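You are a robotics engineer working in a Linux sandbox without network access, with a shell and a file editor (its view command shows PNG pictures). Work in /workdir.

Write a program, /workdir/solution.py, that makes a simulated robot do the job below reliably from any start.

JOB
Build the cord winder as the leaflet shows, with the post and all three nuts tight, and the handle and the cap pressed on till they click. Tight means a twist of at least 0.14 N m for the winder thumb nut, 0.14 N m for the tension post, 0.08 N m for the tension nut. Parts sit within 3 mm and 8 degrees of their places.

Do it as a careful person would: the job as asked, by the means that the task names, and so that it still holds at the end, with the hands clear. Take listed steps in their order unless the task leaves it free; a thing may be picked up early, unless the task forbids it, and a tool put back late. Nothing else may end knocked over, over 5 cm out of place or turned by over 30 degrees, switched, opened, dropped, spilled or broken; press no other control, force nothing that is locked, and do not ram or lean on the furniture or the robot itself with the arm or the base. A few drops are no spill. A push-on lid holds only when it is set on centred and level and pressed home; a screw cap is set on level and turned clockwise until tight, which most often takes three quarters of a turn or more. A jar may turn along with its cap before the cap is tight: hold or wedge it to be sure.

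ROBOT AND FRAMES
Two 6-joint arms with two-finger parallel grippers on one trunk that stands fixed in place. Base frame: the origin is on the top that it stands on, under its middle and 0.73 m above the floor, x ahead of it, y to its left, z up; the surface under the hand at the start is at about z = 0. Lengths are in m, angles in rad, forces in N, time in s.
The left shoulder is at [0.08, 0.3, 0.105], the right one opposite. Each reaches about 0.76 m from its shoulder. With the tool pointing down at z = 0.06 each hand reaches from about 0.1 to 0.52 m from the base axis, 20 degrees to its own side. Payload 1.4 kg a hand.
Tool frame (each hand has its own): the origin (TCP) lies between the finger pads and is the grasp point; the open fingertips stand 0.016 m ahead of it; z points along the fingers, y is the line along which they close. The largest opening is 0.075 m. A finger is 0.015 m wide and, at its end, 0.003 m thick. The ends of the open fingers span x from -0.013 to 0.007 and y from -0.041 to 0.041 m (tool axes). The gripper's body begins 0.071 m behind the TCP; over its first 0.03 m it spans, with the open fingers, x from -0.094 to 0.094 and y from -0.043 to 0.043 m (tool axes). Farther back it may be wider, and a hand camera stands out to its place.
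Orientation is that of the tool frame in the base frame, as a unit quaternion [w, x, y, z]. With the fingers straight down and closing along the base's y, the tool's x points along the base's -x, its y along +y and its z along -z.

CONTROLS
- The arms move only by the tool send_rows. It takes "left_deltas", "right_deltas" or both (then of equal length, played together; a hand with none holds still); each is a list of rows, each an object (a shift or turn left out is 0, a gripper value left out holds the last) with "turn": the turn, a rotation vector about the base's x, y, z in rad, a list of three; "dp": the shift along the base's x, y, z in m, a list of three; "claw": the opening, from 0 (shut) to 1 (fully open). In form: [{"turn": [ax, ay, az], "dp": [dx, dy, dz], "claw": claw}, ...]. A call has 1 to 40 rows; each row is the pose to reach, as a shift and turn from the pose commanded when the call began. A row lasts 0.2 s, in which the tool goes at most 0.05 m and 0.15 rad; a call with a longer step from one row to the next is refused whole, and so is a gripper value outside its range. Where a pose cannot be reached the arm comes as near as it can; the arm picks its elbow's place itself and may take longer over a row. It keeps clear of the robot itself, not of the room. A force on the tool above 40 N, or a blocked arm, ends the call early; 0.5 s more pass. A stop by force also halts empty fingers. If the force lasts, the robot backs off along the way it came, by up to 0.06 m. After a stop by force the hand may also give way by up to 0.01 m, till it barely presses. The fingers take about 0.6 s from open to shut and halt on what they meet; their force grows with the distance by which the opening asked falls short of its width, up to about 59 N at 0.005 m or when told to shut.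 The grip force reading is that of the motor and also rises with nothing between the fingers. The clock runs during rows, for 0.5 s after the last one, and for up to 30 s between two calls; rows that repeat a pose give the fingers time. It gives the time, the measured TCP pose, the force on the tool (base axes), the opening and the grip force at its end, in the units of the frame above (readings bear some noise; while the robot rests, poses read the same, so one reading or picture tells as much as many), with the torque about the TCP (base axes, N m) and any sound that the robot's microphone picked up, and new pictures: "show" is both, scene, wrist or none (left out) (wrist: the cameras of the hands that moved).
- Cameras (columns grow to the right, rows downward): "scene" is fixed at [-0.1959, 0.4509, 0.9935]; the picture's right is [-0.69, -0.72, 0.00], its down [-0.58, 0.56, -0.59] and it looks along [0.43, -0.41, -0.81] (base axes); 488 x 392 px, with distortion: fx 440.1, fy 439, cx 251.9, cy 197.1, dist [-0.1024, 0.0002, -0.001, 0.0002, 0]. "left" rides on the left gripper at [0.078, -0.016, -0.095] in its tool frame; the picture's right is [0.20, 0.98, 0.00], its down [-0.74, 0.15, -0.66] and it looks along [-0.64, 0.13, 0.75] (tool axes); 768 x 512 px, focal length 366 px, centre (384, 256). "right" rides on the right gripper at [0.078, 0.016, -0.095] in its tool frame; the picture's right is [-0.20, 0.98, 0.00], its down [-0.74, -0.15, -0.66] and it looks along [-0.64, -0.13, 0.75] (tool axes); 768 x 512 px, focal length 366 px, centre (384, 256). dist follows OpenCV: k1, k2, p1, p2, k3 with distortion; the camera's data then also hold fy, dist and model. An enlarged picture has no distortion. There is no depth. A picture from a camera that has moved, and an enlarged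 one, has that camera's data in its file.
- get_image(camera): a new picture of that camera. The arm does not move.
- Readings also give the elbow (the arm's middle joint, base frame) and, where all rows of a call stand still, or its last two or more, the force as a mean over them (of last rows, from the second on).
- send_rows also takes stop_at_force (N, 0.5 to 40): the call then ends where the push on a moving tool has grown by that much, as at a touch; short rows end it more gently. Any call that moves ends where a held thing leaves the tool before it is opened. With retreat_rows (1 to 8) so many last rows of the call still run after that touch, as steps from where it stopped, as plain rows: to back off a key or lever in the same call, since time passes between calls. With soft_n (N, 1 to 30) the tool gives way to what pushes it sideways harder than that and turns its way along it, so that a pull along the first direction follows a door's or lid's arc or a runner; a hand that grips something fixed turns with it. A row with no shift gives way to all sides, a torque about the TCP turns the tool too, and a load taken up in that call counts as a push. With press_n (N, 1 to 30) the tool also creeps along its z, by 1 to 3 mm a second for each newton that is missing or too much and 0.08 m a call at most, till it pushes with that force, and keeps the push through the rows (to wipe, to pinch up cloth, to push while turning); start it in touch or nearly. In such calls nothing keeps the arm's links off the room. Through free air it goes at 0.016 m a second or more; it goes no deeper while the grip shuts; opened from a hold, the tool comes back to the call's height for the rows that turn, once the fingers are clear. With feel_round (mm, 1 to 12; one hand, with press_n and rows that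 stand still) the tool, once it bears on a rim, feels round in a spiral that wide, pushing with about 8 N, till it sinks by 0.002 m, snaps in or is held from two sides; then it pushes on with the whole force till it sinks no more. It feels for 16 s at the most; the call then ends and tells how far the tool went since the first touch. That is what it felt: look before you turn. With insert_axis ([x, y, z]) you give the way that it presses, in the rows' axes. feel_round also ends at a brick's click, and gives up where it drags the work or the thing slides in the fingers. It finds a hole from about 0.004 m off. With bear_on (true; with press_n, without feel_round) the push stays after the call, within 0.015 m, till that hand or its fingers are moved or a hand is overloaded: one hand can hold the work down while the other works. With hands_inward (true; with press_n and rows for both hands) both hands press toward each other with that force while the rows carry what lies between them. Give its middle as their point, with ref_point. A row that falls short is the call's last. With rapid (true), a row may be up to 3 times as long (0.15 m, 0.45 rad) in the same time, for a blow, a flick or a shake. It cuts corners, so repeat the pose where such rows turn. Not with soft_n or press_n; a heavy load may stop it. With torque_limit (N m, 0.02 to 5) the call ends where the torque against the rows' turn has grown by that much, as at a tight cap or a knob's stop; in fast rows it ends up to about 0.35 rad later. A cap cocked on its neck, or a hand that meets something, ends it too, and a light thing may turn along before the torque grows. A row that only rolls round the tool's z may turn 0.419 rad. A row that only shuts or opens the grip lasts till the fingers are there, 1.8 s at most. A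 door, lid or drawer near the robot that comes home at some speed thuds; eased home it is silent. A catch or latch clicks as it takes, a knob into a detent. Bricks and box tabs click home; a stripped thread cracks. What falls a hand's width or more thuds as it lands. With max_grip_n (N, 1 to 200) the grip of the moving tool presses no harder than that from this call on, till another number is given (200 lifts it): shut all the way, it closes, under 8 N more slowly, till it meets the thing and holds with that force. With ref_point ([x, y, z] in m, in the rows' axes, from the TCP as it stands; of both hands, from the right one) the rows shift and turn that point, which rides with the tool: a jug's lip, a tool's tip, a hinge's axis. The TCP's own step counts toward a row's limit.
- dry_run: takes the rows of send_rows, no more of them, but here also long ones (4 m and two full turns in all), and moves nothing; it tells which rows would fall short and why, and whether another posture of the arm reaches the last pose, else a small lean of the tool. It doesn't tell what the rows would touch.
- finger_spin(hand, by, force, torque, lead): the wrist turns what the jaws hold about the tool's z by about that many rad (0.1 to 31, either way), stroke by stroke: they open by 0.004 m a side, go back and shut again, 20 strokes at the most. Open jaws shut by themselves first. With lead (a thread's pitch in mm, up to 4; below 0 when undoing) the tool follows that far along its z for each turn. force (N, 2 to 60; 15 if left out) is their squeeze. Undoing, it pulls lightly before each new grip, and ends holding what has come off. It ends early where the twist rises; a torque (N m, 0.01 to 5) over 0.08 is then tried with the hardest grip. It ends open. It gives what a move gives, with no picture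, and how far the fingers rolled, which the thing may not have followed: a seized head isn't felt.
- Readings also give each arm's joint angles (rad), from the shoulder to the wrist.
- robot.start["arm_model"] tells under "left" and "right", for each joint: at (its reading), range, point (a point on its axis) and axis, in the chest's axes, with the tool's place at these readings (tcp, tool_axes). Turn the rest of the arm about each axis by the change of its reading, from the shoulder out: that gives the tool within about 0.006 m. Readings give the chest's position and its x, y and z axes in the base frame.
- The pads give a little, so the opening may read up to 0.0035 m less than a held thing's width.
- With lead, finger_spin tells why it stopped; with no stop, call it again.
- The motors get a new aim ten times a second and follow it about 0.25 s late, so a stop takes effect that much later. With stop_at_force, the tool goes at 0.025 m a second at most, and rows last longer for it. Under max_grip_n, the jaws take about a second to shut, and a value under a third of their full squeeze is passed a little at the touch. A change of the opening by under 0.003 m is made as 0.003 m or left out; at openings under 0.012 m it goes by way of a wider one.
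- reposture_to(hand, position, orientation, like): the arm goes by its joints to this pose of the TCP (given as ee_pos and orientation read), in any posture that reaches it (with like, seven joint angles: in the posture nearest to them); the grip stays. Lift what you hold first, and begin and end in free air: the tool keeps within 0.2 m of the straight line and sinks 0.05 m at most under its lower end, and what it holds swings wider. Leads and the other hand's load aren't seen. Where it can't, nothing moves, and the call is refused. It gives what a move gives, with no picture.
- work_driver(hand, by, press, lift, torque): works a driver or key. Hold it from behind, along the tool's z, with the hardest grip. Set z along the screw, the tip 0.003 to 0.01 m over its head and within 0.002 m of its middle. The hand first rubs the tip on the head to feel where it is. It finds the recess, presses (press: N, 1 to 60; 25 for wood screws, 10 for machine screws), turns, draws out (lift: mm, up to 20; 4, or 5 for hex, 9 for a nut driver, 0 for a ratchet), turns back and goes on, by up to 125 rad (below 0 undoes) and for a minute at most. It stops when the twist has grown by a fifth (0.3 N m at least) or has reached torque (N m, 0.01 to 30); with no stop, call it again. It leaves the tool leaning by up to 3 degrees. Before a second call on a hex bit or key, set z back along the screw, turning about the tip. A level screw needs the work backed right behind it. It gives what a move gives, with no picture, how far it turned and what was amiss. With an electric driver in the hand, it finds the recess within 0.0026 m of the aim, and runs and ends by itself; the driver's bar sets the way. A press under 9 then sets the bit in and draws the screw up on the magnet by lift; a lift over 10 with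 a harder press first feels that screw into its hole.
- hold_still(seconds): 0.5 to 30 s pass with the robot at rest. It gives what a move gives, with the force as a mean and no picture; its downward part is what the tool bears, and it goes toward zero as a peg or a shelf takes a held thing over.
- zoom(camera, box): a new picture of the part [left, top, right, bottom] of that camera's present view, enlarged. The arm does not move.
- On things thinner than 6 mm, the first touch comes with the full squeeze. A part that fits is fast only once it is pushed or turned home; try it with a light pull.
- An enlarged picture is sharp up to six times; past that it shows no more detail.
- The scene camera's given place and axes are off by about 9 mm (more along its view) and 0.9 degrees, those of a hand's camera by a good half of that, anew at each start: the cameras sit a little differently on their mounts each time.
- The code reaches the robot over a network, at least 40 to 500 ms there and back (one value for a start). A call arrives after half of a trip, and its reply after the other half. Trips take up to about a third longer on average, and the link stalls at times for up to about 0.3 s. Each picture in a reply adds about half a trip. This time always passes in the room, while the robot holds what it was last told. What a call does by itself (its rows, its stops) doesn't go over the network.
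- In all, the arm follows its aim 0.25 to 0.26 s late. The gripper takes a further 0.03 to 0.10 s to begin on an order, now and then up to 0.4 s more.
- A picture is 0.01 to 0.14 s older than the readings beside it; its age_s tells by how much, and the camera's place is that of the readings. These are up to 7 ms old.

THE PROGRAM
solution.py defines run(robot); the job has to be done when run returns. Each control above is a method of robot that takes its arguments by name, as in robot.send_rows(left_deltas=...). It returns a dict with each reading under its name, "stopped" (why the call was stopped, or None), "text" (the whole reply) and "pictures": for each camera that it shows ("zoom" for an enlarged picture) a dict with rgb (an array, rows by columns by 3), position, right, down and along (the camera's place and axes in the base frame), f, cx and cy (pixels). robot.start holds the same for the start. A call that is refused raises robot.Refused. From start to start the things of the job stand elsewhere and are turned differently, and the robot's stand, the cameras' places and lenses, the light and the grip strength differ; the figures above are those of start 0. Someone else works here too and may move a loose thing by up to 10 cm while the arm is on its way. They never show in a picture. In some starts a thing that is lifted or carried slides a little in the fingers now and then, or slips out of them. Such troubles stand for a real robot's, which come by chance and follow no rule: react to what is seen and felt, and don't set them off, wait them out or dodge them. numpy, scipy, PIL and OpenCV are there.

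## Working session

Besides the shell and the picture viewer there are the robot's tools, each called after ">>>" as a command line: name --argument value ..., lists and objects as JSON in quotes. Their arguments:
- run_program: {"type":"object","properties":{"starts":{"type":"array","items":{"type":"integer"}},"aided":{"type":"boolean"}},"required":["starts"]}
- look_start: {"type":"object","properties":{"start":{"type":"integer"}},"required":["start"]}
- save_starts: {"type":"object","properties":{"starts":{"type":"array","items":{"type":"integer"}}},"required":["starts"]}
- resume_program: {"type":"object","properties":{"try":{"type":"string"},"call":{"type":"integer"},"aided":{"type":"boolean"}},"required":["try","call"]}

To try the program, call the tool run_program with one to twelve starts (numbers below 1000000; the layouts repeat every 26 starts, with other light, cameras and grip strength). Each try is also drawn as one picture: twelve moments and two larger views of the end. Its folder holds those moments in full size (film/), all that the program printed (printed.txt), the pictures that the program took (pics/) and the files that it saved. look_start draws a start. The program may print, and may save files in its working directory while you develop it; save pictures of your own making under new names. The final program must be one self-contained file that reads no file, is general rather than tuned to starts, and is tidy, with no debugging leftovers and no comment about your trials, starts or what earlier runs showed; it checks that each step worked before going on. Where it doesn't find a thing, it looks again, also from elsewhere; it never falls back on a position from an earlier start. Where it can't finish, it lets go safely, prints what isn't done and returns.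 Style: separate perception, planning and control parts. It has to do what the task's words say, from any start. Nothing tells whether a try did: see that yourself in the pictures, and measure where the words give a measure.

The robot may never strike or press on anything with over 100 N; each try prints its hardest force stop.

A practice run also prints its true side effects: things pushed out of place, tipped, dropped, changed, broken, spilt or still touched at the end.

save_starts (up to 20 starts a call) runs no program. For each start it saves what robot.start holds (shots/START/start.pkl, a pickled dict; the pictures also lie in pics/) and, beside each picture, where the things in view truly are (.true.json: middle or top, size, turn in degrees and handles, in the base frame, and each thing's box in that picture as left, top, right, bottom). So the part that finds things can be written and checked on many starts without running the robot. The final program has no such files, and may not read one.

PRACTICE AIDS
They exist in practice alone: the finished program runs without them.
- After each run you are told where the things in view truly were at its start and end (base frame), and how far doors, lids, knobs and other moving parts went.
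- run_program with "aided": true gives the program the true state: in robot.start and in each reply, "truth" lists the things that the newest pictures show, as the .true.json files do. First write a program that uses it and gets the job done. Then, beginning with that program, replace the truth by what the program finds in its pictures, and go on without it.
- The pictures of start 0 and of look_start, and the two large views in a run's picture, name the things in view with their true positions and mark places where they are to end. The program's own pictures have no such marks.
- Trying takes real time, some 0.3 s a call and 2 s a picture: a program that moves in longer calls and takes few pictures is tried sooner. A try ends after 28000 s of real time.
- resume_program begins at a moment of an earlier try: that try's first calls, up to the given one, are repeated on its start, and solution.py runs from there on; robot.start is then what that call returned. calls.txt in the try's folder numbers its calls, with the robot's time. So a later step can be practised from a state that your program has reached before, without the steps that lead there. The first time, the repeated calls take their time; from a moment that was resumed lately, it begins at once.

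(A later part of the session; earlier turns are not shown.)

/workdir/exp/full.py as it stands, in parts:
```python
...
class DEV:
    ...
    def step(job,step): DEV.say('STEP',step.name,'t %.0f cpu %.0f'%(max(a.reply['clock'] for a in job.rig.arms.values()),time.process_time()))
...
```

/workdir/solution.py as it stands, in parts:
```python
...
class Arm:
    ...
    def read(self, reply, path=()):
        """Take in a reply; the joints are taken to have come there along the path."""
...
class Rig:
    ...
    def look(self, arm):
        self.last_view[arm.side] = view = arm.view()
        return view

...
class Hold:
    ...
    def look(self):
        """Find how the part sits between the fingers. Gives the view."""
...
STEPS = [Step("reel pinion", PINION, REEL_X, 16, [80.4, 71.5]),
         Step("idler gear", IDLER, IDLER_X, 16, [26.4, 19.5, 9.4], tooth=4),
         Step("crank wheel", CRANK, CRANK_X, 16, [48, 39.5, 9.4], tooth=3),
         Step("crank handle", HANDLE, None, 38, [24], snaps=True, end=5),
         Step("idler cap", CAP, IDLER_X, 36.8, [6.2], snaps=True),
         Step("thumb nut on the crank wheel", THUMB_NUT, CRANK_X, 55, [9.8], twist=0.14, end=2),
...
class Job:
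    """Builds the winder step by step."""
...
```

```bash
cd /workdir && cat src/h_control.py src/i_rig.py; ls shots; ls runs/021_start13; cat tools/rp.py
```

```text
# ======================================================================================
# Control: the arms
# ======================================================================================

class Trouble(Exception):
    """A step did not go as planned; the job looks again and tries anew."""


class OutOfSight(Trouble):
    """No camera can be brought near a place."""


# What the numerical libraries raise where a picture shows too little to reckon with.
DEGENERATE = (ArithmeticError, IndexError, ValueError, QhullError, cv2.error)


class Arm:
    """Moves one arm by its joints, making up for their friction, and keeps what it last read."""

    STIFFNESS = np.array([100.0, 120.0, 100.0, 10.0, 10.0, 10.0])
    ROW_SHIFT, ROW_TURN, ROWS = 0.048, 0.145, 40

    def __init__(self, robot, model):
        self.robot, self.model, self.side, self.kinematics = robot, model, model.side, model.kinematics
        self.q, self.lag, self.reply = self.kinematics.from_reply(robot.start), np.zeros(6), robot.start
        self.heard, self.squeezing, self.other = "", False, None
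        self.lose_track()

    @staticmethod
    def drag(q):
        """By how much each joint trails its command; friction grows with the load on it."""
        reach = 0.264 * np.sin(q[1]) + 0.25 * np.cos(q[1] + q[2] - 0.24)
        return np.array([5, max(33 * reach - 1, 4), 9.3, 5 + 6 * abs(q[1:4].sum()), 5 + 6 * abs(q[4]), 6.3]) * 1e-3

    @property
    def gap(self):
        return self.reply[self.side + "_finger_gap"]

    @property
    def force(self):
        return np.array(self.reply[self.side + "_contact_force"])

    @property
    def hand(self):
        return self.model.hand(self.q, self.lag)

    def read(self, reply, path=()):
        """Take in a reply; the joints are taken to have come there along the path."""
        q = self.kinematics.from_reply(reply)
        trail = np.array([self.q, *path]) if len(path) else np.array([self.q, q])
        steps = np.diff(trail, axis=0)
        share = np.abs(steps) + 1e-9
        for step in steps + (q - trail[-1]) * share / share.sum(0):
            self.lag = np.clip(self.lag - step / TrueArm.PLAY, -1, 1)
        self.q, self.reply = q, reply

    @property
    def twist(self):
        """The moment with which the hand turns what it holds clockwise, as seen from above."""
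        return self.reply[self.side + "_moment"][2]

    def lose_track(self):
        """Take the readings for the command, which is no longer known exactly."""
        self.aim, self.sent, self.way, self.adrift = self.q, self.kinematics.forward(self.q), np.zeros(6), True

    def reposture(self, q):
        """Let the robot go to the joint angles by itself, which also makes its command known."""
        T = self.kinematics.forward(q)
        x, y, z, w = Rotation.from_matrix(T[:3, :3]).as_quat()
        try:
            self.read(self.robot.reposture_to(hand=self.side, position=T[:3, 3].round(4).tolist(), orientation=[w, x, y, z]))
        except self.robot.Refused as refusal:
            raise Trouble(f"a move of the {self.side} arm was refused: {refusal}") from None
        self.aim, self.sent, self.way, self.adrift = np.array(q), T, np.zeros(6), False

    def command(self, aims, path=(), claw=None, **options):
        """Send joint commands as rows, splitting the steps that are too long and rounding them as the robot does."""
        rows, last = [], self.aim
        for aim in np.clip(aims, self.kinematics.lower + 0.004, self.kinematics.upper - 0.004):
            step = difference(self.kinematics.forward(aim), self.kinematics.forward(last))
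            turn = max(np.linalg.norm(step[3:]), np.abs(aim - last).max())
            count = int(max(np.linalg.norm(step[:3]) / self.ROW_SHIFT, turn / self.ROW_TURN)) + 1
            rows, last = [*rows, *np.linspace(last, aim, count + 1)[1:]], aim
        while rows:
            steps = np.array([difference(T, self.sent) for T in self.kinematics.forward(np.array(rows[:self.ROWS]))])
            steps = np.c_[steps[:, :3].round(4), steps[:, 3:].round(3)]
            count = next((i for i, step in enumerate(steps) if np.linalg.norm(step[3:]) > 2.9), len(steps))
            deltas = [{"dp": step[:3].tolist(), "turn": step[3:].tolist()} for step in steps[:count]]
            if claw is not None:
                deltas[0]["claw"], self.squeezing = float(np.clip(claw / FULL_OPENING, 0, 1)), claw == 0
            try:
                reply = self.robot.send_rows(**{self.side + "_deltas": deltas}, **options)
            except self.robot.Refused as refusal:
                self.adrift = True
                raise Trouble(f"a move of the {self.side} arm was refused: {refusal}") from None
            self.heard += str(reply.get("heard", ""))
            if reply["stopped"] or "out of reach" in reply["text"]:
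                self.halt(reply, np.array([self.aim, *rows[:count]]))
            self.aim, self.sent, rows = rows[count - 1], nudged(self.sent, steps[count - 1]), rows[count:]
        self.read(reply, path)

    def halt(self, reply, trail):
        """Give up a move that ended early, which resets both arms' commands; from a barred posture go back along the trail."""
        barred = not reply["stopped"] and not self.adrift
        for arm in (self, self.other):
            arm.read(reply)
            arm.lose_track()
        if barred:
            self.kinematics.barred = np.vstack([self.kinematics.barred, self.q])
            self.command(trail[:np.abs(trail - self.q).sum(1).argmin() or 1][:-4:-1])
        raise Trouble(f"the {self.side} arm was stopped: {reply['stopped'] or 'out of reach'}")

    def follow(self, path, push=0.0, **options):
        """Run through readings, one for each row, each joint commanded ahead by its friction."""
        aims, last = [], self.q
        for q in path:
            moving = np.abs(q - last) > 4e-4
            self.way, last = np.where(moving, np.sign(q - last), self.way), np.where(moving, q, last)
            aims.append(q + self.way * self.drag(q))
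        self.command(np.array(aims) + push, path, **options)

    def move(self, waypoints, speed=1.0, **options):
        """Run the joints straight from one waypoint to the next, slowing down at each."""
        path, last = [], self.q
        for q in waypoints:
            poses = self.kinematics.forward(np.linspace(last, q, 9))
            steps = np.array([difference(b, a) for a, b in zip(poses, poses[1:])])
            rows = 8 * max(np.linalg.norm(steps[:, :3], axis=1).max() / 0.042, np.linalg.norm(steps[:, 3:], axis=1).max() / 0.13)
            path += [last + share * (q - last) for share in eased(rows / speed)]
            last = q
        self.follow(path, **options)

    def line(self, start, goal, pace):
        """Readings that take the true hand straight from one pose to another, by about pace metres a row."""
        step = difference(goal, start)
        rows = max(np.linalg.norm(step[:3]) / pace, np.linalg.norm(step[3:]) / 0.12)
        return self.model.solve(np.array([nudged(start, share * step) for share in eased(rows)]))

    def passable(self, path):
        """The beginning of a path, as far as it is within the arm's limits or at least no further beyond them than now."""
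        return path[np.cumprod(self.kinematics.margin(path) > min(self.kinematics.margin(self.q) - 0.01, 0)) > 0]

    def glide(self, goal, pace=15 * MM):
        path = self.line(self.model.hand(self.q), goal, pace)
        if len(self.passable(path)) < len(path):
            raise Trouble(f"the {self.side} arm cannot reach that far")
        self.follow(path)

    def withdraw(self, lift, draw=0.0):
        """Rise straight, then draw back along the fingers, as far as the arm can."""
        top = backed_off(self.hand, lift)
        legs = [self.line(self.model.hand(self.q), top, 10 * MM), self.line(top, backed_off(top, 0, draw), 15 * MM)]
        path = self.passable(np.vstack(legs[:1 + (draw > 0)]))
        if len(path):
            self.follow(path)

    def touch_down(self, T, point, expected, most):
        """Sink slowly from the pose T till a point of the hand's frame is held up. Gives how far it got, or None."""
        for depth in np.arange(expected + 5 * MM, most + 5 * MM, 3 * MM):
            self.glide(shifted(T, -depth * EZ), 2.5 * MM)
            sunk = (apply(T, point) - apply(self.hand, point))[2]
            if sunk < depth - 3.8 * MM:
                return sunk
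        return None

    def settle(self, T, point):
        """Make up for what a point of the hand's frame has fallen short of the pose T."""
        for _ in range(3):
            miss = apply(T, point) - apply(self.hand, point)
            if np.linalg.norm(miss[:2]) < 1.8 * MM and miss[2] > -1.2 * MM or miss[2] < -6 * MM:
                break
            self.glide(shifted(T, 0.3 * miss))

    def wound(self, q, point, wrench):
        """By how much the joints' commands must lead for the hand to exert a force at a point, and a moment."""
        return self.model.sensitivity(q, self.lag, point)[:, :6].T @ wrench / self.STIFFNESS

    def exert(self, point, force=(0, 0, 0), moment=(0, 0, 0)):
        lead = self.wound(self.q, point, np.r_[force, moment])
        self.command([self.q + lead + np.clip(lead, -self.drag(self.q), self.drag(self.q))] * 2)

    def relax(self):
        self.way = np.zeros(6)
        self.command([self.q])

    def circle(self, hand, axis, start, end, force=0.0, **options):
        """Turn the hand's pose about a vertical axis from one angle to another, pressing down with a force."""
        turns = start + (end - start) * eased(abs(end - start) / 0.135)
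        path = self.model.solve(hinged(twist(EZ, axis), turns) @ hand)
        push = np.array([self.wound(q, axis, np.r_[0, 0, -force, 0, 0, 0]) for q in path])
        self.follow(path, push, **options)

    def trim(self, point, target, tolerance, tries=6):
        """Bring a point of the hand's frame over a target, moving only the wrist, whose steps are the finest."""
        for _ in range(tries):
            now = apply(self.hand, point)
            if np.linalg.norm((target - now)[:2]) < tolerance:
                break
            step = np.zeros(6)
            step[3:5] = np.linalg.solve(self.model.sensitivity(self.q, self.lag, now)[:2, 3:5], (target - now)[:2])
            step[np.abs(step) < 0.45 * tolerance / Body.LEVERS] = 0
            self.way = np.sign(step)
            self.command([self.q + step + self.way * (self.drag(self.q) + TrueArm.PLAY * (self.way * self.lag + 1))])

    def set_gap(self, gap):
        self.command([self.aim], claw=gap, max_grip_n=200)

    def grip(self, force):
        self.command([self.aim], claw=0.0, max_grip_n=force)

    def view(self):
        reply = self.robot.get_image(camera=self.side)
        return View(self.model, self.q, self.lag, self.gap, Picture(reply["pictures"][self.side]))

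    def enlarged(self, view, point, radius):
        """An enlarged picture of what lies within a radius of a point."""
        seen = apply(inv(view.camera), point)
        size = np.array([view.picture.width, view.picture.height])
        half = np.clip(view.picture.f * radius / max(seen[2], 0.03), 43, 255) * np.array([1.5, 1])
        middle = np.clip(view.picture.project(seen), half, size - half)
        reply = self.robot.zoom(camera=self.side, box=np.r_[middle - half, middle + half].astype(int).tolist())
        return Picture(reply["pictures"]["zoom"])


def eased(rows):
    """The shares of a way at the ends of about so many rows, beginning and ending slowly."""
    count = int(np.ceil(rows + 2.2)) if rows > 0.8 else 1 + int(rows > 0.3)
    paces = np.minimum(np.minimum(np.arange(1, count + 1) * 0.45, np.arange(count, 0, -1) ** 1.5 * 0.17), 1)
    return np.cumsum(paces) / paces.sum()


# ======================================================================================
# Control: getting about and looking
# ======================================================================================

class Rig:
    """Both arms in the room. One of them works at a time, while the other is parked."""

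    NARROW = 15 * MM
    # Joint angles of the right arm, mirrored for the left one.
    PARKED = np.array([0, -0.45, 0.4, -0.1, 0, 0])
    FIRST_VIEWS = np.array([[0.3, -0.2, -0.1, -0.1, 0.6, -1.9], [0.75, -0.55, 0.45, -0.1, 0, 0],
                            [1.05, -0.4, 0.2, -0.15, -0.6, 1.9], [0.55, -0.35, 0.1, -0.15, -0.8, 1.9]])

    def __init__(self, robot):
        self.calibration = Calibration(robot.start)
        self.arms = {side: Arm(robot, model) for side, model in self.calibration.arms.items()}
        self.arms["left"].other, self.arms["right"].other = self.arms["right"], self.arms["left"]
        self.room = Room([Thing(POLE, np.eye(4))] + [Thing(SHOULDER, upright(*arm.kinematics.origin[:2])) for arm in self.arms.values()])
        self.postures = {side: random_postures(arm.model) for side, arm in self.arms.items()}
        self.working, self.hold, self.troubled, self.last_view = None, None, False, {}

    @staticmethod
    def sided(arm, q):
        return q * (1 if arm.side == "right" else np.array([-1, 1, 1, 1, -1, -1]))

    def nearest(self, point):
        return min(self.arms.values(), key=lambda arm: np.linalg.norm(arm.kinematics.origin - point))

    def room_of(self, arm):
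        """The room with the other arm parked in it."""
        return Room([*self.room.things, Thing(FOLDED_ARM, upright(*arm.other.kinematics.origin[:2]))])

    def body(self, arm, gap=0.0, load=None, without=()):
        return Body(arm.model, self.room_of(arm).without(*without), max(gap, arm.gap), load)

    def use(self, arm):
        if self.working not in (None, arm):
            self.park(self.working)
        self.working = arm

    def park(self, arm):
        """Fold an arm up; if it is adrift, the robot makes the last of that move by itself."""
        self.travel(arm, self.sided(arm, self.PARKED + [0.2 * arm.adrift, 0, 0, -0.1 * arm.adrift, 0, 0]))
        if arm.adrift:
            arm.reposture(self.PARKED)
        self.working = None

    def travel(self, arm, q, gap=None, load=None, without=()):
        """Go to joint angles by a free route, setting the fingers to a gap on the way."""
        route = self.body(arm, gap or 0.0, load, without).route(arm.q, q)
        if route is None:
            raise Trouble(f"there is no free way for the {arm.side} arm")
        arm.move(route, claw=gap)

    def look(self, arm):
        self.last_view[arm.side] = view = arm.view()
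        DEV.view(self, view)  #DEV
        return view

    def listen(self):
        for arm in self.arms.values():
            arm.heard = ""

    def clicked(self):
        """Whether something has clicked since the robot began to listen."""
        return any(word in arm.heard for arm in self.arms.values() for word in ("snap", "click"))

    def first_views(self, arm, yaw):
        """Look over the middle of the table from near the shoulder, turned by a yaw."""
        views = []
        self.use(arm)
        for q, gap in zip(self.sided(arm, self.FIRST_VIEWS + [yaw, 0, 0, 0, 0, 0]), (30 * MM, self.NARROW, FULL_OPENING, self.NARROW)):
            route = first_reachable(self.body(arm, gap), arm.q, q[None])
            if route:
                arm.move(route, claw=gap)
                views.append(self.look(arm))
        return views

    def get_bearings(self):
        """Find the plate, the leaflet, the board and the arms' errors. Gives the leaflet's stand and the views taken."""
        views, stand = [], None
        for arm in self.arms.values():
            own = []
            for yaw in (0, 0.3, -0.3, 0.6):
                own += self.first_views(arm, yaw)
                arm.model.mount, support = fit_mount(own[-4:]) if own else (arm.model.mount, 0.0)
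                waiting = own if support > 0.35 else []
                for _ in range(2):
                    waiting = [view for view in waiting if not sight_mark(self.calibration, view, PLATE)]
                if stand is None and own:
                    stand = find_leaflet(views + own)
                    if stand is not None:
                        self.put_leaflet(stand)
                        self.room.put(TALL_THINGS, stand)
                        self.room.put(LOW_THINGS, np.eye(4))
                if support > 0.35 and stand is not None and self.calibration.plate is not None:
                    break
            else:
                raise Trouble(f"the {arm.side} camera does not show its fingers, the plate and the leaflet")
            self.room.put(PLATE, self.calibration.plate)
            views += own + self.calibrate(arm, PLATE, 6)
        self.calibration.anchor()
        stand = next(T for T in (find_leaflet(views[::2]), stand) if T is not None)
        self.put_leaflet(stand)
        self.room.put(PLATE, self.calibration.plate)
        self.room.put(TALL_THINGS)
        return stand, views

    def put_leaflet(self, stand):
        self.room.put(LEAFLET, stand @ LEAFLET_FACE)
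        self.room.put(BEHIND_LEAFLET, stand)

    def calibrate(self, arm, mark, count):
        """Look at the plate or the board from the postures that tell most about the arm."""
        postures, views = self.postures[arm.side], []
        low, high = mark.vertices.min(0), mark.vertices.max(0)
        outline = apply(self.calibration.place(mark), lattice(*np.linspace(0.93 * low[:2], 0.93 * high[:2], 4).T, [BOARD_TOP * MM]))
        quality = sharpness(self.last_view[arm.side], postures, outline)
        worth = np.sqrt(np.minimum(quality, 1.3).mean(1)) * ((quality > 0).mean(1) > 0.7)
        choice = np.argsort(-worth * np.random.default_rng(2).uniform(0.7, 1, len(worth)))[:min(300, (worth > 0).sum())]
        self.use(arm)
        choice = choice[self.body(arm).clearance(postures[choice]) > Body.MARGIN + 4 * MM][:80]
        for _ in range(min(count, len(choice))):
            choice = np.array(sorted(choice, key=lambda i: -worth[i] * self.calibration.gain(arm.side, postures[i], mark)))
            route = first_reachable(self.body(arm), arm.q, postures[choice])
            if route is None:
                break
            arm.move(route)
            choice = choice[np.abs(postures[choice] - route[-1]).max(1) > 0.01]
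            views.append(self.look(arm))
            self.sight_marks(views[-1])
        return views

    def look_at(self, point, radius, avoid=(), axis=None):
        """Bring a camera near a point, looking from none of the directions to avoid. Gives its arm and the view."""
        def remoteness(arm):
            distance = np.linalg.norm((arm.kinematics.origin - point)[:2])
            return max(distance, 0.45) - 0.01 * (arm is self.working) + 0.001 * distance

        for arm in sorted(self.arms.values(), key=remoteness):
            body = self.body(arm, self.NARROW)
            route = first_reachable(body, arm.q, viewing_postures(body, arm.q, point, radius, avoid, axis))
            if route:
                self.use(arm)
                arm.move(route, claw=self.NARROW)
                return arm, self.look(arm)
        raise OutOfSight("no camera can be brought near enough")

    def sight_marks(self, view):
        """Improve the calibration with what a view shows of the plate and the board."""
        for mark in (PLATE, BOARD)[:len(self.calibration.marks)]:
            sight_mark(self.calibration, view, mark, [thing for thing in self.room.things if thing.kind])
            self.room.put(mark, self.calibration.place(mark))

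    def height_doubt(self, view, point):
        """How far off the view may be in the height of a point."""
        up = view.camera[2, :3]
        return 1.5 * np.sqrt(up @ self.calibration.doubt(view, point)[:3, :3] @ up) + 0.5 * MM

    def misplacement(self, view, load=()):
        """The motion that takes things on the plate from where they are to where this view shows them."""
        plate, back = self.calibration.plate, inv(view.camera)
        near = [thing for thing in (*self.room.things, *load) if thing.kind and np.linalg.norm(thing.middle - plate[:3, 3]) < 0.22]
        fit = fit_in_view(view, PLATE, plate, 9 * self.calibration.doubt(view, plate[:3, 3]), (7, 5, 3, 2, 2),
                          others=[(thing.mesh, back @ thing.pose) for thing in near], count=1000)
        if fit.support < 0.4:
            return np.eye(4)
        self.calibration.add(view, fit, PLATE)
        return view.camera @ fit.pose @ inv(plate)
0
1
10
11
12
2
3
4
5
6
7
8
9
calls.txt
film
film.png
pics
printed.txt
solution.py
# replay helpers
import sys; sys.path.insert(0,'/workdir/tools')
import dev,numpy as np,glob,pickle,time
dev.one_thread()
np.set_printoptions(suppress=True,linewidth=200,precision=1)
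dev.load_src(globals())
class _D:
    def __getattr__(s,k): return lambda *a,**kw:None
DEV=_D()
KBN={k.name:k for k in KIT}
class Replay:
    def __init__(s,run):
        s.run=run if '/' in run else '/workdir/runs/'+run; s.L=dev.read_log(s.run); s.F=dev.pic_files(s.run)
        s.start=s.L[0][3]
        for p in s.start['pictures'].values(): p['rgb']=np.zeros((512,768,3),np.uint8)
        s.views={n:kw for n,name,kw,r,t in s.L if name=='note:view'}
        s.calls={n:(name,kw,r) for n,name,kw,r,t in s.L if not name.startswith('note')}
    def notes(s,tag): return [(n,kw) for n,name,kw,r,t in s.L if name=='note:'+tag]
    def last_view(s,n,side=None): return max(m for m,v in s.views.items() if m<=n and side in(None,v['side']))
    def arm(s,n,side=None,errors=None):
        v=s.views[s.last_view(n,side)]; A=TrueArm(v['side'],s.start); A.set_errors(v['errors'] if errors is None else errors); A.mount=v['mount']; return A
    def things(s,n):
        return [Thing(KBN[k].mesh,T.astype(float),KBN[k]) if k in KBN else Thing(globals()[k],T.astype(float)) for k,T in s.views[s.last_view(n)]['things']]
    def pic(s,n):
        cam=next(iter(s.calls[n][2]['pictures'])); p=dict(s.calls[n][2]['pictures'][cam]); p['rgb']=cv2.imread(s.F[n,cam])[:,:,::-1].copy(); return Picture(p)
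    def view(s,n,errors=None):
        n=s.last_view(n); v=s.views[n]; return View(s.arm(n,errors=errors),v['q'],v['lag'],v['gap'],s.pic(n))
    def hand(s,n,side):
        A=s.arm(n,side); return A.hand(A.kinematics.from_reply(s.calls[n][2]))
def name_of(t): return t.kind.name if t.kind else next(n for n,m in globals().items() if m is t.mesh)
```

```bash
cd /workdir && ls exp; cat exp/full.py; cat tools/useexp.sh; sed -n 1,200p tools/dev.py | cut -c1-220
```

```text
common.py
dry.py
dry2.py
e2.py
e3.py
e4.py
e5.py
e6.py
e7.py
e8.py
full.py
probe.py
raw.py
# development wrapper: logs to log.txt, prints little
import os,time,traceback,builtins,pickle
KN={'crank wheel':CRANK,'idler gear':IDLER,'reel pinion':PINION,'drive flange':DRIVE_FLANGE,'reel core':CORE,'top flange':TOP_FLANGE,'tension disc':DISC,'tension spring':SPRING,'cord guide':GUIDE,'winder thumb nut':THUMB_NUT,'idler cap':CAP,'crank handle':HANDLE,'tension post':POST,'tension nut':TENSION_NUT}
MESHES={n:m for n,m in globals().items() if isinstance(m,Mesh)}
def freeze(things): return [(t.kind.name if t.kind else next(n for n,m in MESHES.items() if m is t.mesh),np.float32(t.pose)) for t in things]
class DEV:
    U6=np.array([1e3]*3+[1/DEG]*3); robot=None; f=None; job=None; pics=0
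    def say(*a):
        if DEV.f: builtins.print('%4d'%(DEV.robot._n-1),*[np.round(x,2 if np.abs(x).max()<1 else 1) if isinstance(x,(float,np.floating,np.ndarray)) else x for x in a],file=DEV.f,flush=True)
    def view(rig,v): v.n=DEV.robot._n-1; DEV.robot.note('view',side=v.side,q=v.q,lag=v.lag,gap=v.gap,mount=v.arm.mount,errors=v.arm.errors.copy(),things=freeze(rig.room.things),plate=rig.calibration.plate)
    def note(tag,v,part=None,fit=None,**kw): DEV.robot.note(tag,view=v.n,errors=v.arm.errors.copy(),kind=part and part.kind.name,pose=part and part.pose,fit=fit and (fit.pose,fit.support,fit.visible),**kw)
    def true(arm,kind,near):
        c=[th for th in arm.reply.get('truth',[]) if KN.get(th['name']) is kind]
        return min(c,key=lambda th:np.linalg.norm(th['centre']-near)) if c else None
    def tz(hold):
        m=apply(hold.pose,hold.kind.mesh.centre); th=DEV.true(hold.arm,hold.kind,m)
        return '' if th is None else 'true z %.0f (est %.1f) tilt %d yaw %d'%(th['centre'][2]*1e3,m[2]*1e3,th['tilt'],th['yaw'])
    def gate(hold,gate,k,e0,e1,droop): DEV.say('  gate %.1f try %d droop %.1f'%(gate*1e3,k,droop*1e3),e0*1e3,e1*1e3,hold.arm.force,DEV.tz(hold))
    def hover(hold,seat,planned): DEV.say('  hover lean %.0f gap %.1f'%(hold.grasp.lean/DEG,hold.arm.gap*1e3),difference(seat,planned)*DEV.U6,DEV.tz(hold))
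    def keyed(hold,flats): DEV.say('  keyed flats %.0f flange %.0f'%(flats/DEG%60,azimuth(hold.pose[:3,0])/DEG%60),DEV.tz(hold),'pinion',[t['yaw']%60 for t in hold.arm.reply.get('truth',[]) if 'pinion' in t['name']])
    def stroke(s,hand,end): DEV.say('  stroke tw %.2f lag %.1f dz %.1f gap %.1f'%(s.arm.twist,(s.angle_of(hand,end)-end)/DEG,(s.arm.hand[2,3]-hand[2,3])*1e3,s.arm.gap*1e3),s.arm.force,DEV.tz(s.hold),s.arm.heard)
    def twisted(s,hand,a): DEV.say('   twist %.2f at %.1f lag %.1f'%(s.arm.twist,a/DEG,(s.angle_of(hand,a)-a)/DEG),s.arm.force,DEV.tz(s.hold),s.arm.heard)
    def found(scan,part,g,new):
        f=DEV.fits[part.kind]; ok=scan.bears_out(part,f.support); DEV.say('  found' if ok and new else '  reject',part.kind.name,part.middle*1e3,'tilt %.0f sup %.2f vis %.2f'%(tilt_of(part.pose)/DEG,f.support,f.visible),DEV.share,g.__name__[:4]); DEV.note('found',scan.view,part,f)
    def inspected(v,part,fits,poll):
        DEV.say(' inspect',part.kind.name,v.side,part.middle*1e3,' '.join('%.0f/z%.0f/%.2f/%.2f'%(tilt_of(v.camera@f.pose)/DEG,part.kind.bottom(v.camera@f.pose)*1e3,f.support,f.evidence/fits[0].evidence) for f in fits[:5]),'lead %.2f'%poll.result()[1] if poll.votes else 'none'); DEV.note('inspect',v,part,fits[0] if fits else None)
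    def checked(v,step,fit,miss,shown): DEV.say(' check sup %.2f vis %.2f'%(fit.support,fit.visible),miss*DEV.U6); DEV.note('check',v,Thing(step.kind.mesh,shown,step.kind),fit,step=step.name)
    def surveyed(job): DEV.say('surveyed; missing',[k.name for k in job.survey.missing()],len(job.survey.loose()),'cpu %.0f'%time.process_time())
    def step(job,step): DEV.say('STEP',step.name,'t %.0f cpu %.0f'%(max(a.reply['clock'] for a in job.rig.arms.values()),time.process_time()))
def print(*a):
    DEV.say('PRINT',*a)
    if not str(a[0]).startswith('Trying'): builtins.print(*a)
real_run=run
def run(robot):
    np.set_printoptions(suppress=True,linewidth=200); DEV.robot=dev.Recorder(robot); DEV.f=open('log.txt','w')
    try: real_run(DEV.robot)
    except Exception: DEV.say('CRASH',traceback.format_exc()); traceback.print_exc(limit=-2)
    import resource; builtins.print('cpu %.0f mem %d'%(time.process_time(),resource.getrusage(0).ru_maxrss//1024))
#!/bin/bash
cat > /workdir/solution.py <<F
import sys; sys.path.insert(0,'/workdir/tools')
import dev; dev.one_thread(); dev.load_src(globals())
F
cat "$@" >> /workdir/solution.py
# development helpers (not part of the solution)
import glob, pickle, time, os, sys
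def load_src(g, upto=None):
    for f in sorted(glob.glob('/workdir/src/*.py')):
        if upto and os.path.basename(f)[0]>upto: break
        exec(compile(open(f).read(), f, 'exec'), g)
class Recorder:
    def __init__(s, robot):
        s._r=robot; s.start=robot.start; s.Refused=robot.Refused; s._f=open('log.pkl','wb'); s._t=time.time(); s._n=0
        s._dump('start',{},robot.start)
    def _dump(s,name,kw,r):
        d={k:v for k,v in r.items() if k!='pictures'}
        d['pictures']={c:{k:v for k,v in p.items() if k!='rgb'} for c,p in r.get('pictures',{}).items()}
        pickle.dump((s._n,name,kw,d,time.time()-s._t),s._f); s._f.flush(); s._n+=1
    def note(s,tag,**kw):
        pickle.dump((s._n-1,'note:'+tag,kw,{},time.time()-s._t),s._f); s._f.flush()
    def __getattr__(s,name):
        fn=getattr(s._r,name)
        def call(**kw):
            if s._n>1450 or time.time()-s._t>6000: raise RuntimeError("dev cap")
            try: r=fn(**kw)
            except s.Refused as e:
                s._dump(name,kw,{'text':'REFUSED '+str(e)}); raise
            s._dump(name,kw,r); return r
        return call
def read_log(run):
    out=[]; f=open(run+'/log.pkl','rb')
    while True:
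        try: out.append(pickle.load(f))
        except EOFError: return out
def pic_files(run):
    """(call index, camera) -> png file, by order."""
    L=read_log(run); out={}
    for cam in ('left','right','scene','zoom'):
        files=sorted(glob.glob(run+f'/pics/*_{cam}.png'),key=lambda f:int(os.path.basename(f).split('_')[0]))
        calls=[n for n,name,kw,r,t in L if cam in r.get('pictures',{})]
        if len(files)!=len(calls): print('picture count differs',cam,len(files),len(calls))
        for n,f in zip(calls,files): out[n,cam]=f
    return out
def load_pic(run,n,cam,L=None,F=None):
    import cv2
    L=L or read_log(run); F=F or pic_files(run)
    r=next(r for m,name,kw,r,t in L if m==n and not name.startswith('note'))
    p=dict(r['pictures'][cam]); p['rgb']=cv2.imread(F[n,cam])[:,:,::-1].copy()
    return p
def one_thread():
    import ctypes,numpy,scipy.linalg
        lib=ctypes.CDLL(l)
        for f in('scipy_openblas_set_num_threads64_','scipy_openblas_set_num_threads','openblas_set_num_threads64_','openblas_set_num_threads'):
            if hasattr(lib,f): getattr(lib,f)(1)
```

```bash
cd /workdir && sed -i 's/s._n>1450 or time.time()-s._t>6000/s._n>1900 or time.time()-s._t>8000/' tools/dev.py && cat > exp/survey_only.py <<'E'
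def _build(self):
    DEV.step(self,STEPS[0]); self.rig.look(self.rig.working or self.rig.arms['right'])
Job.build=_build
E
tools/useexp.sh exp/full.py exp/survey_only.py && python -c "exec(open('/workdir/solution.py').read())" && echo ok; df -h /workdir | tail -1; du -sh runs; sed -n 1,94p src/c_models.py | cut -c1-200 | grep -n -i -A12 "POLE\|def hand_spheres\|ARM_SPHERES" | head -90
```

```text
ok
/dev/vda        252G  3.3G   78G   4% /
1.8G	runs
42:def hand_spheres(gap):
43-    """Spheres (x, y, z, radius) that fill the hand, with a margin that grows away from the fingertips."""
44-    spheres = []
45-    for z in (14.5, 11.5, 7.5, 2, -5, -13, -22, -32, -43, -54):
46-        inner, back = np.interp(z, [-61.4, 16], [4.2, 0]), np.interp(z, [-61.4, 16], [-77.5, -5.6])
47-        radius = (np.interp(z, [-50, -11, 16], [24.5, 7.8, 3.0]) - inner) / 2
48-        first, last = back + 1.2 * radius, 6.5 - radius
49-        spheres += [(x, sign * (gap / MM / 2 + inner + radius), z, radius + 0.04 * (14.5 - z)) for sign in (1, -1)
50-                    for x in np.linspace(first, last, int((last - first) / max(1.4 * radius, 4)) + 2)]
51-    spheres += [(x, sign * (gap / MM / 2 + y), -42 + 0.42 * (x + 56), 7)
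52-                for x, y, sign in lattice(np.linspace(-56, -88, 5), [7, 18], [1, -1])]
53-    width = max(gap / MM / 2 + 37, 48) - 10
54-    spheres += [(x, y, -70, 14) for x, y in lattice(np.linspace(-80, 0, 6), np.linspace(-width, width, 7))]
--
62:ARM_SPHERES = {1: np.array([(20, 0, z, 50) for z in (130, 200, 264)]) * MM,
63-               2: np.array([(x, 0, 324, 45) for x in (60, 120, 190, 265)]) * MM,
64-               3: np.array([(x, 0, 250, 38) for x in (305, 335)]) * MM}
65-UPPER_ARM = Mesh(*[cylinder(55, z, z + 30, 12, (20, 0)) for z in range(0, 300, 30)])
66-FOLDED_ARM = Mesh(cylinder(60, 0, 400), box(-160, 245, -70, 70, 140, 520))
67-SHOULDER = Mesh(box(-45, 44, -104, 104, 0, 8), cylinder(48, 0, 140))
68:POLE = Mesh(cylinder(56, 0, 25), cylinder(30, 0, 1000))
69-
70-PLATE_TOP, WASHER_TOP = 14, 16
71-CRANK_X, IDLER_X, REEL_X, POST_X, SLOT_X = -101, -40.5, 0, 62.4, 106.5
72-PLATE_OUTLINE = rounded_box(-158.4, 127, -47.9, 47.9, 10)
73-
74-
75-def spindle(x, washer, shoulder, tip):
76-    return [cylinder(washer, PLATE_TOP - 1, WASHER_TOP, 24, (x, 0)),
77-            lathe([(0, 15), (5, 15), (5, shoulder), (3, shoulder + 0.5), (3, tip), (0, tip)], 16, (x, 0))]
78-
79-
80-PLATE = Mesh(prism(PLATE_OUTLINE, 0, PLATE_TOP),
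```

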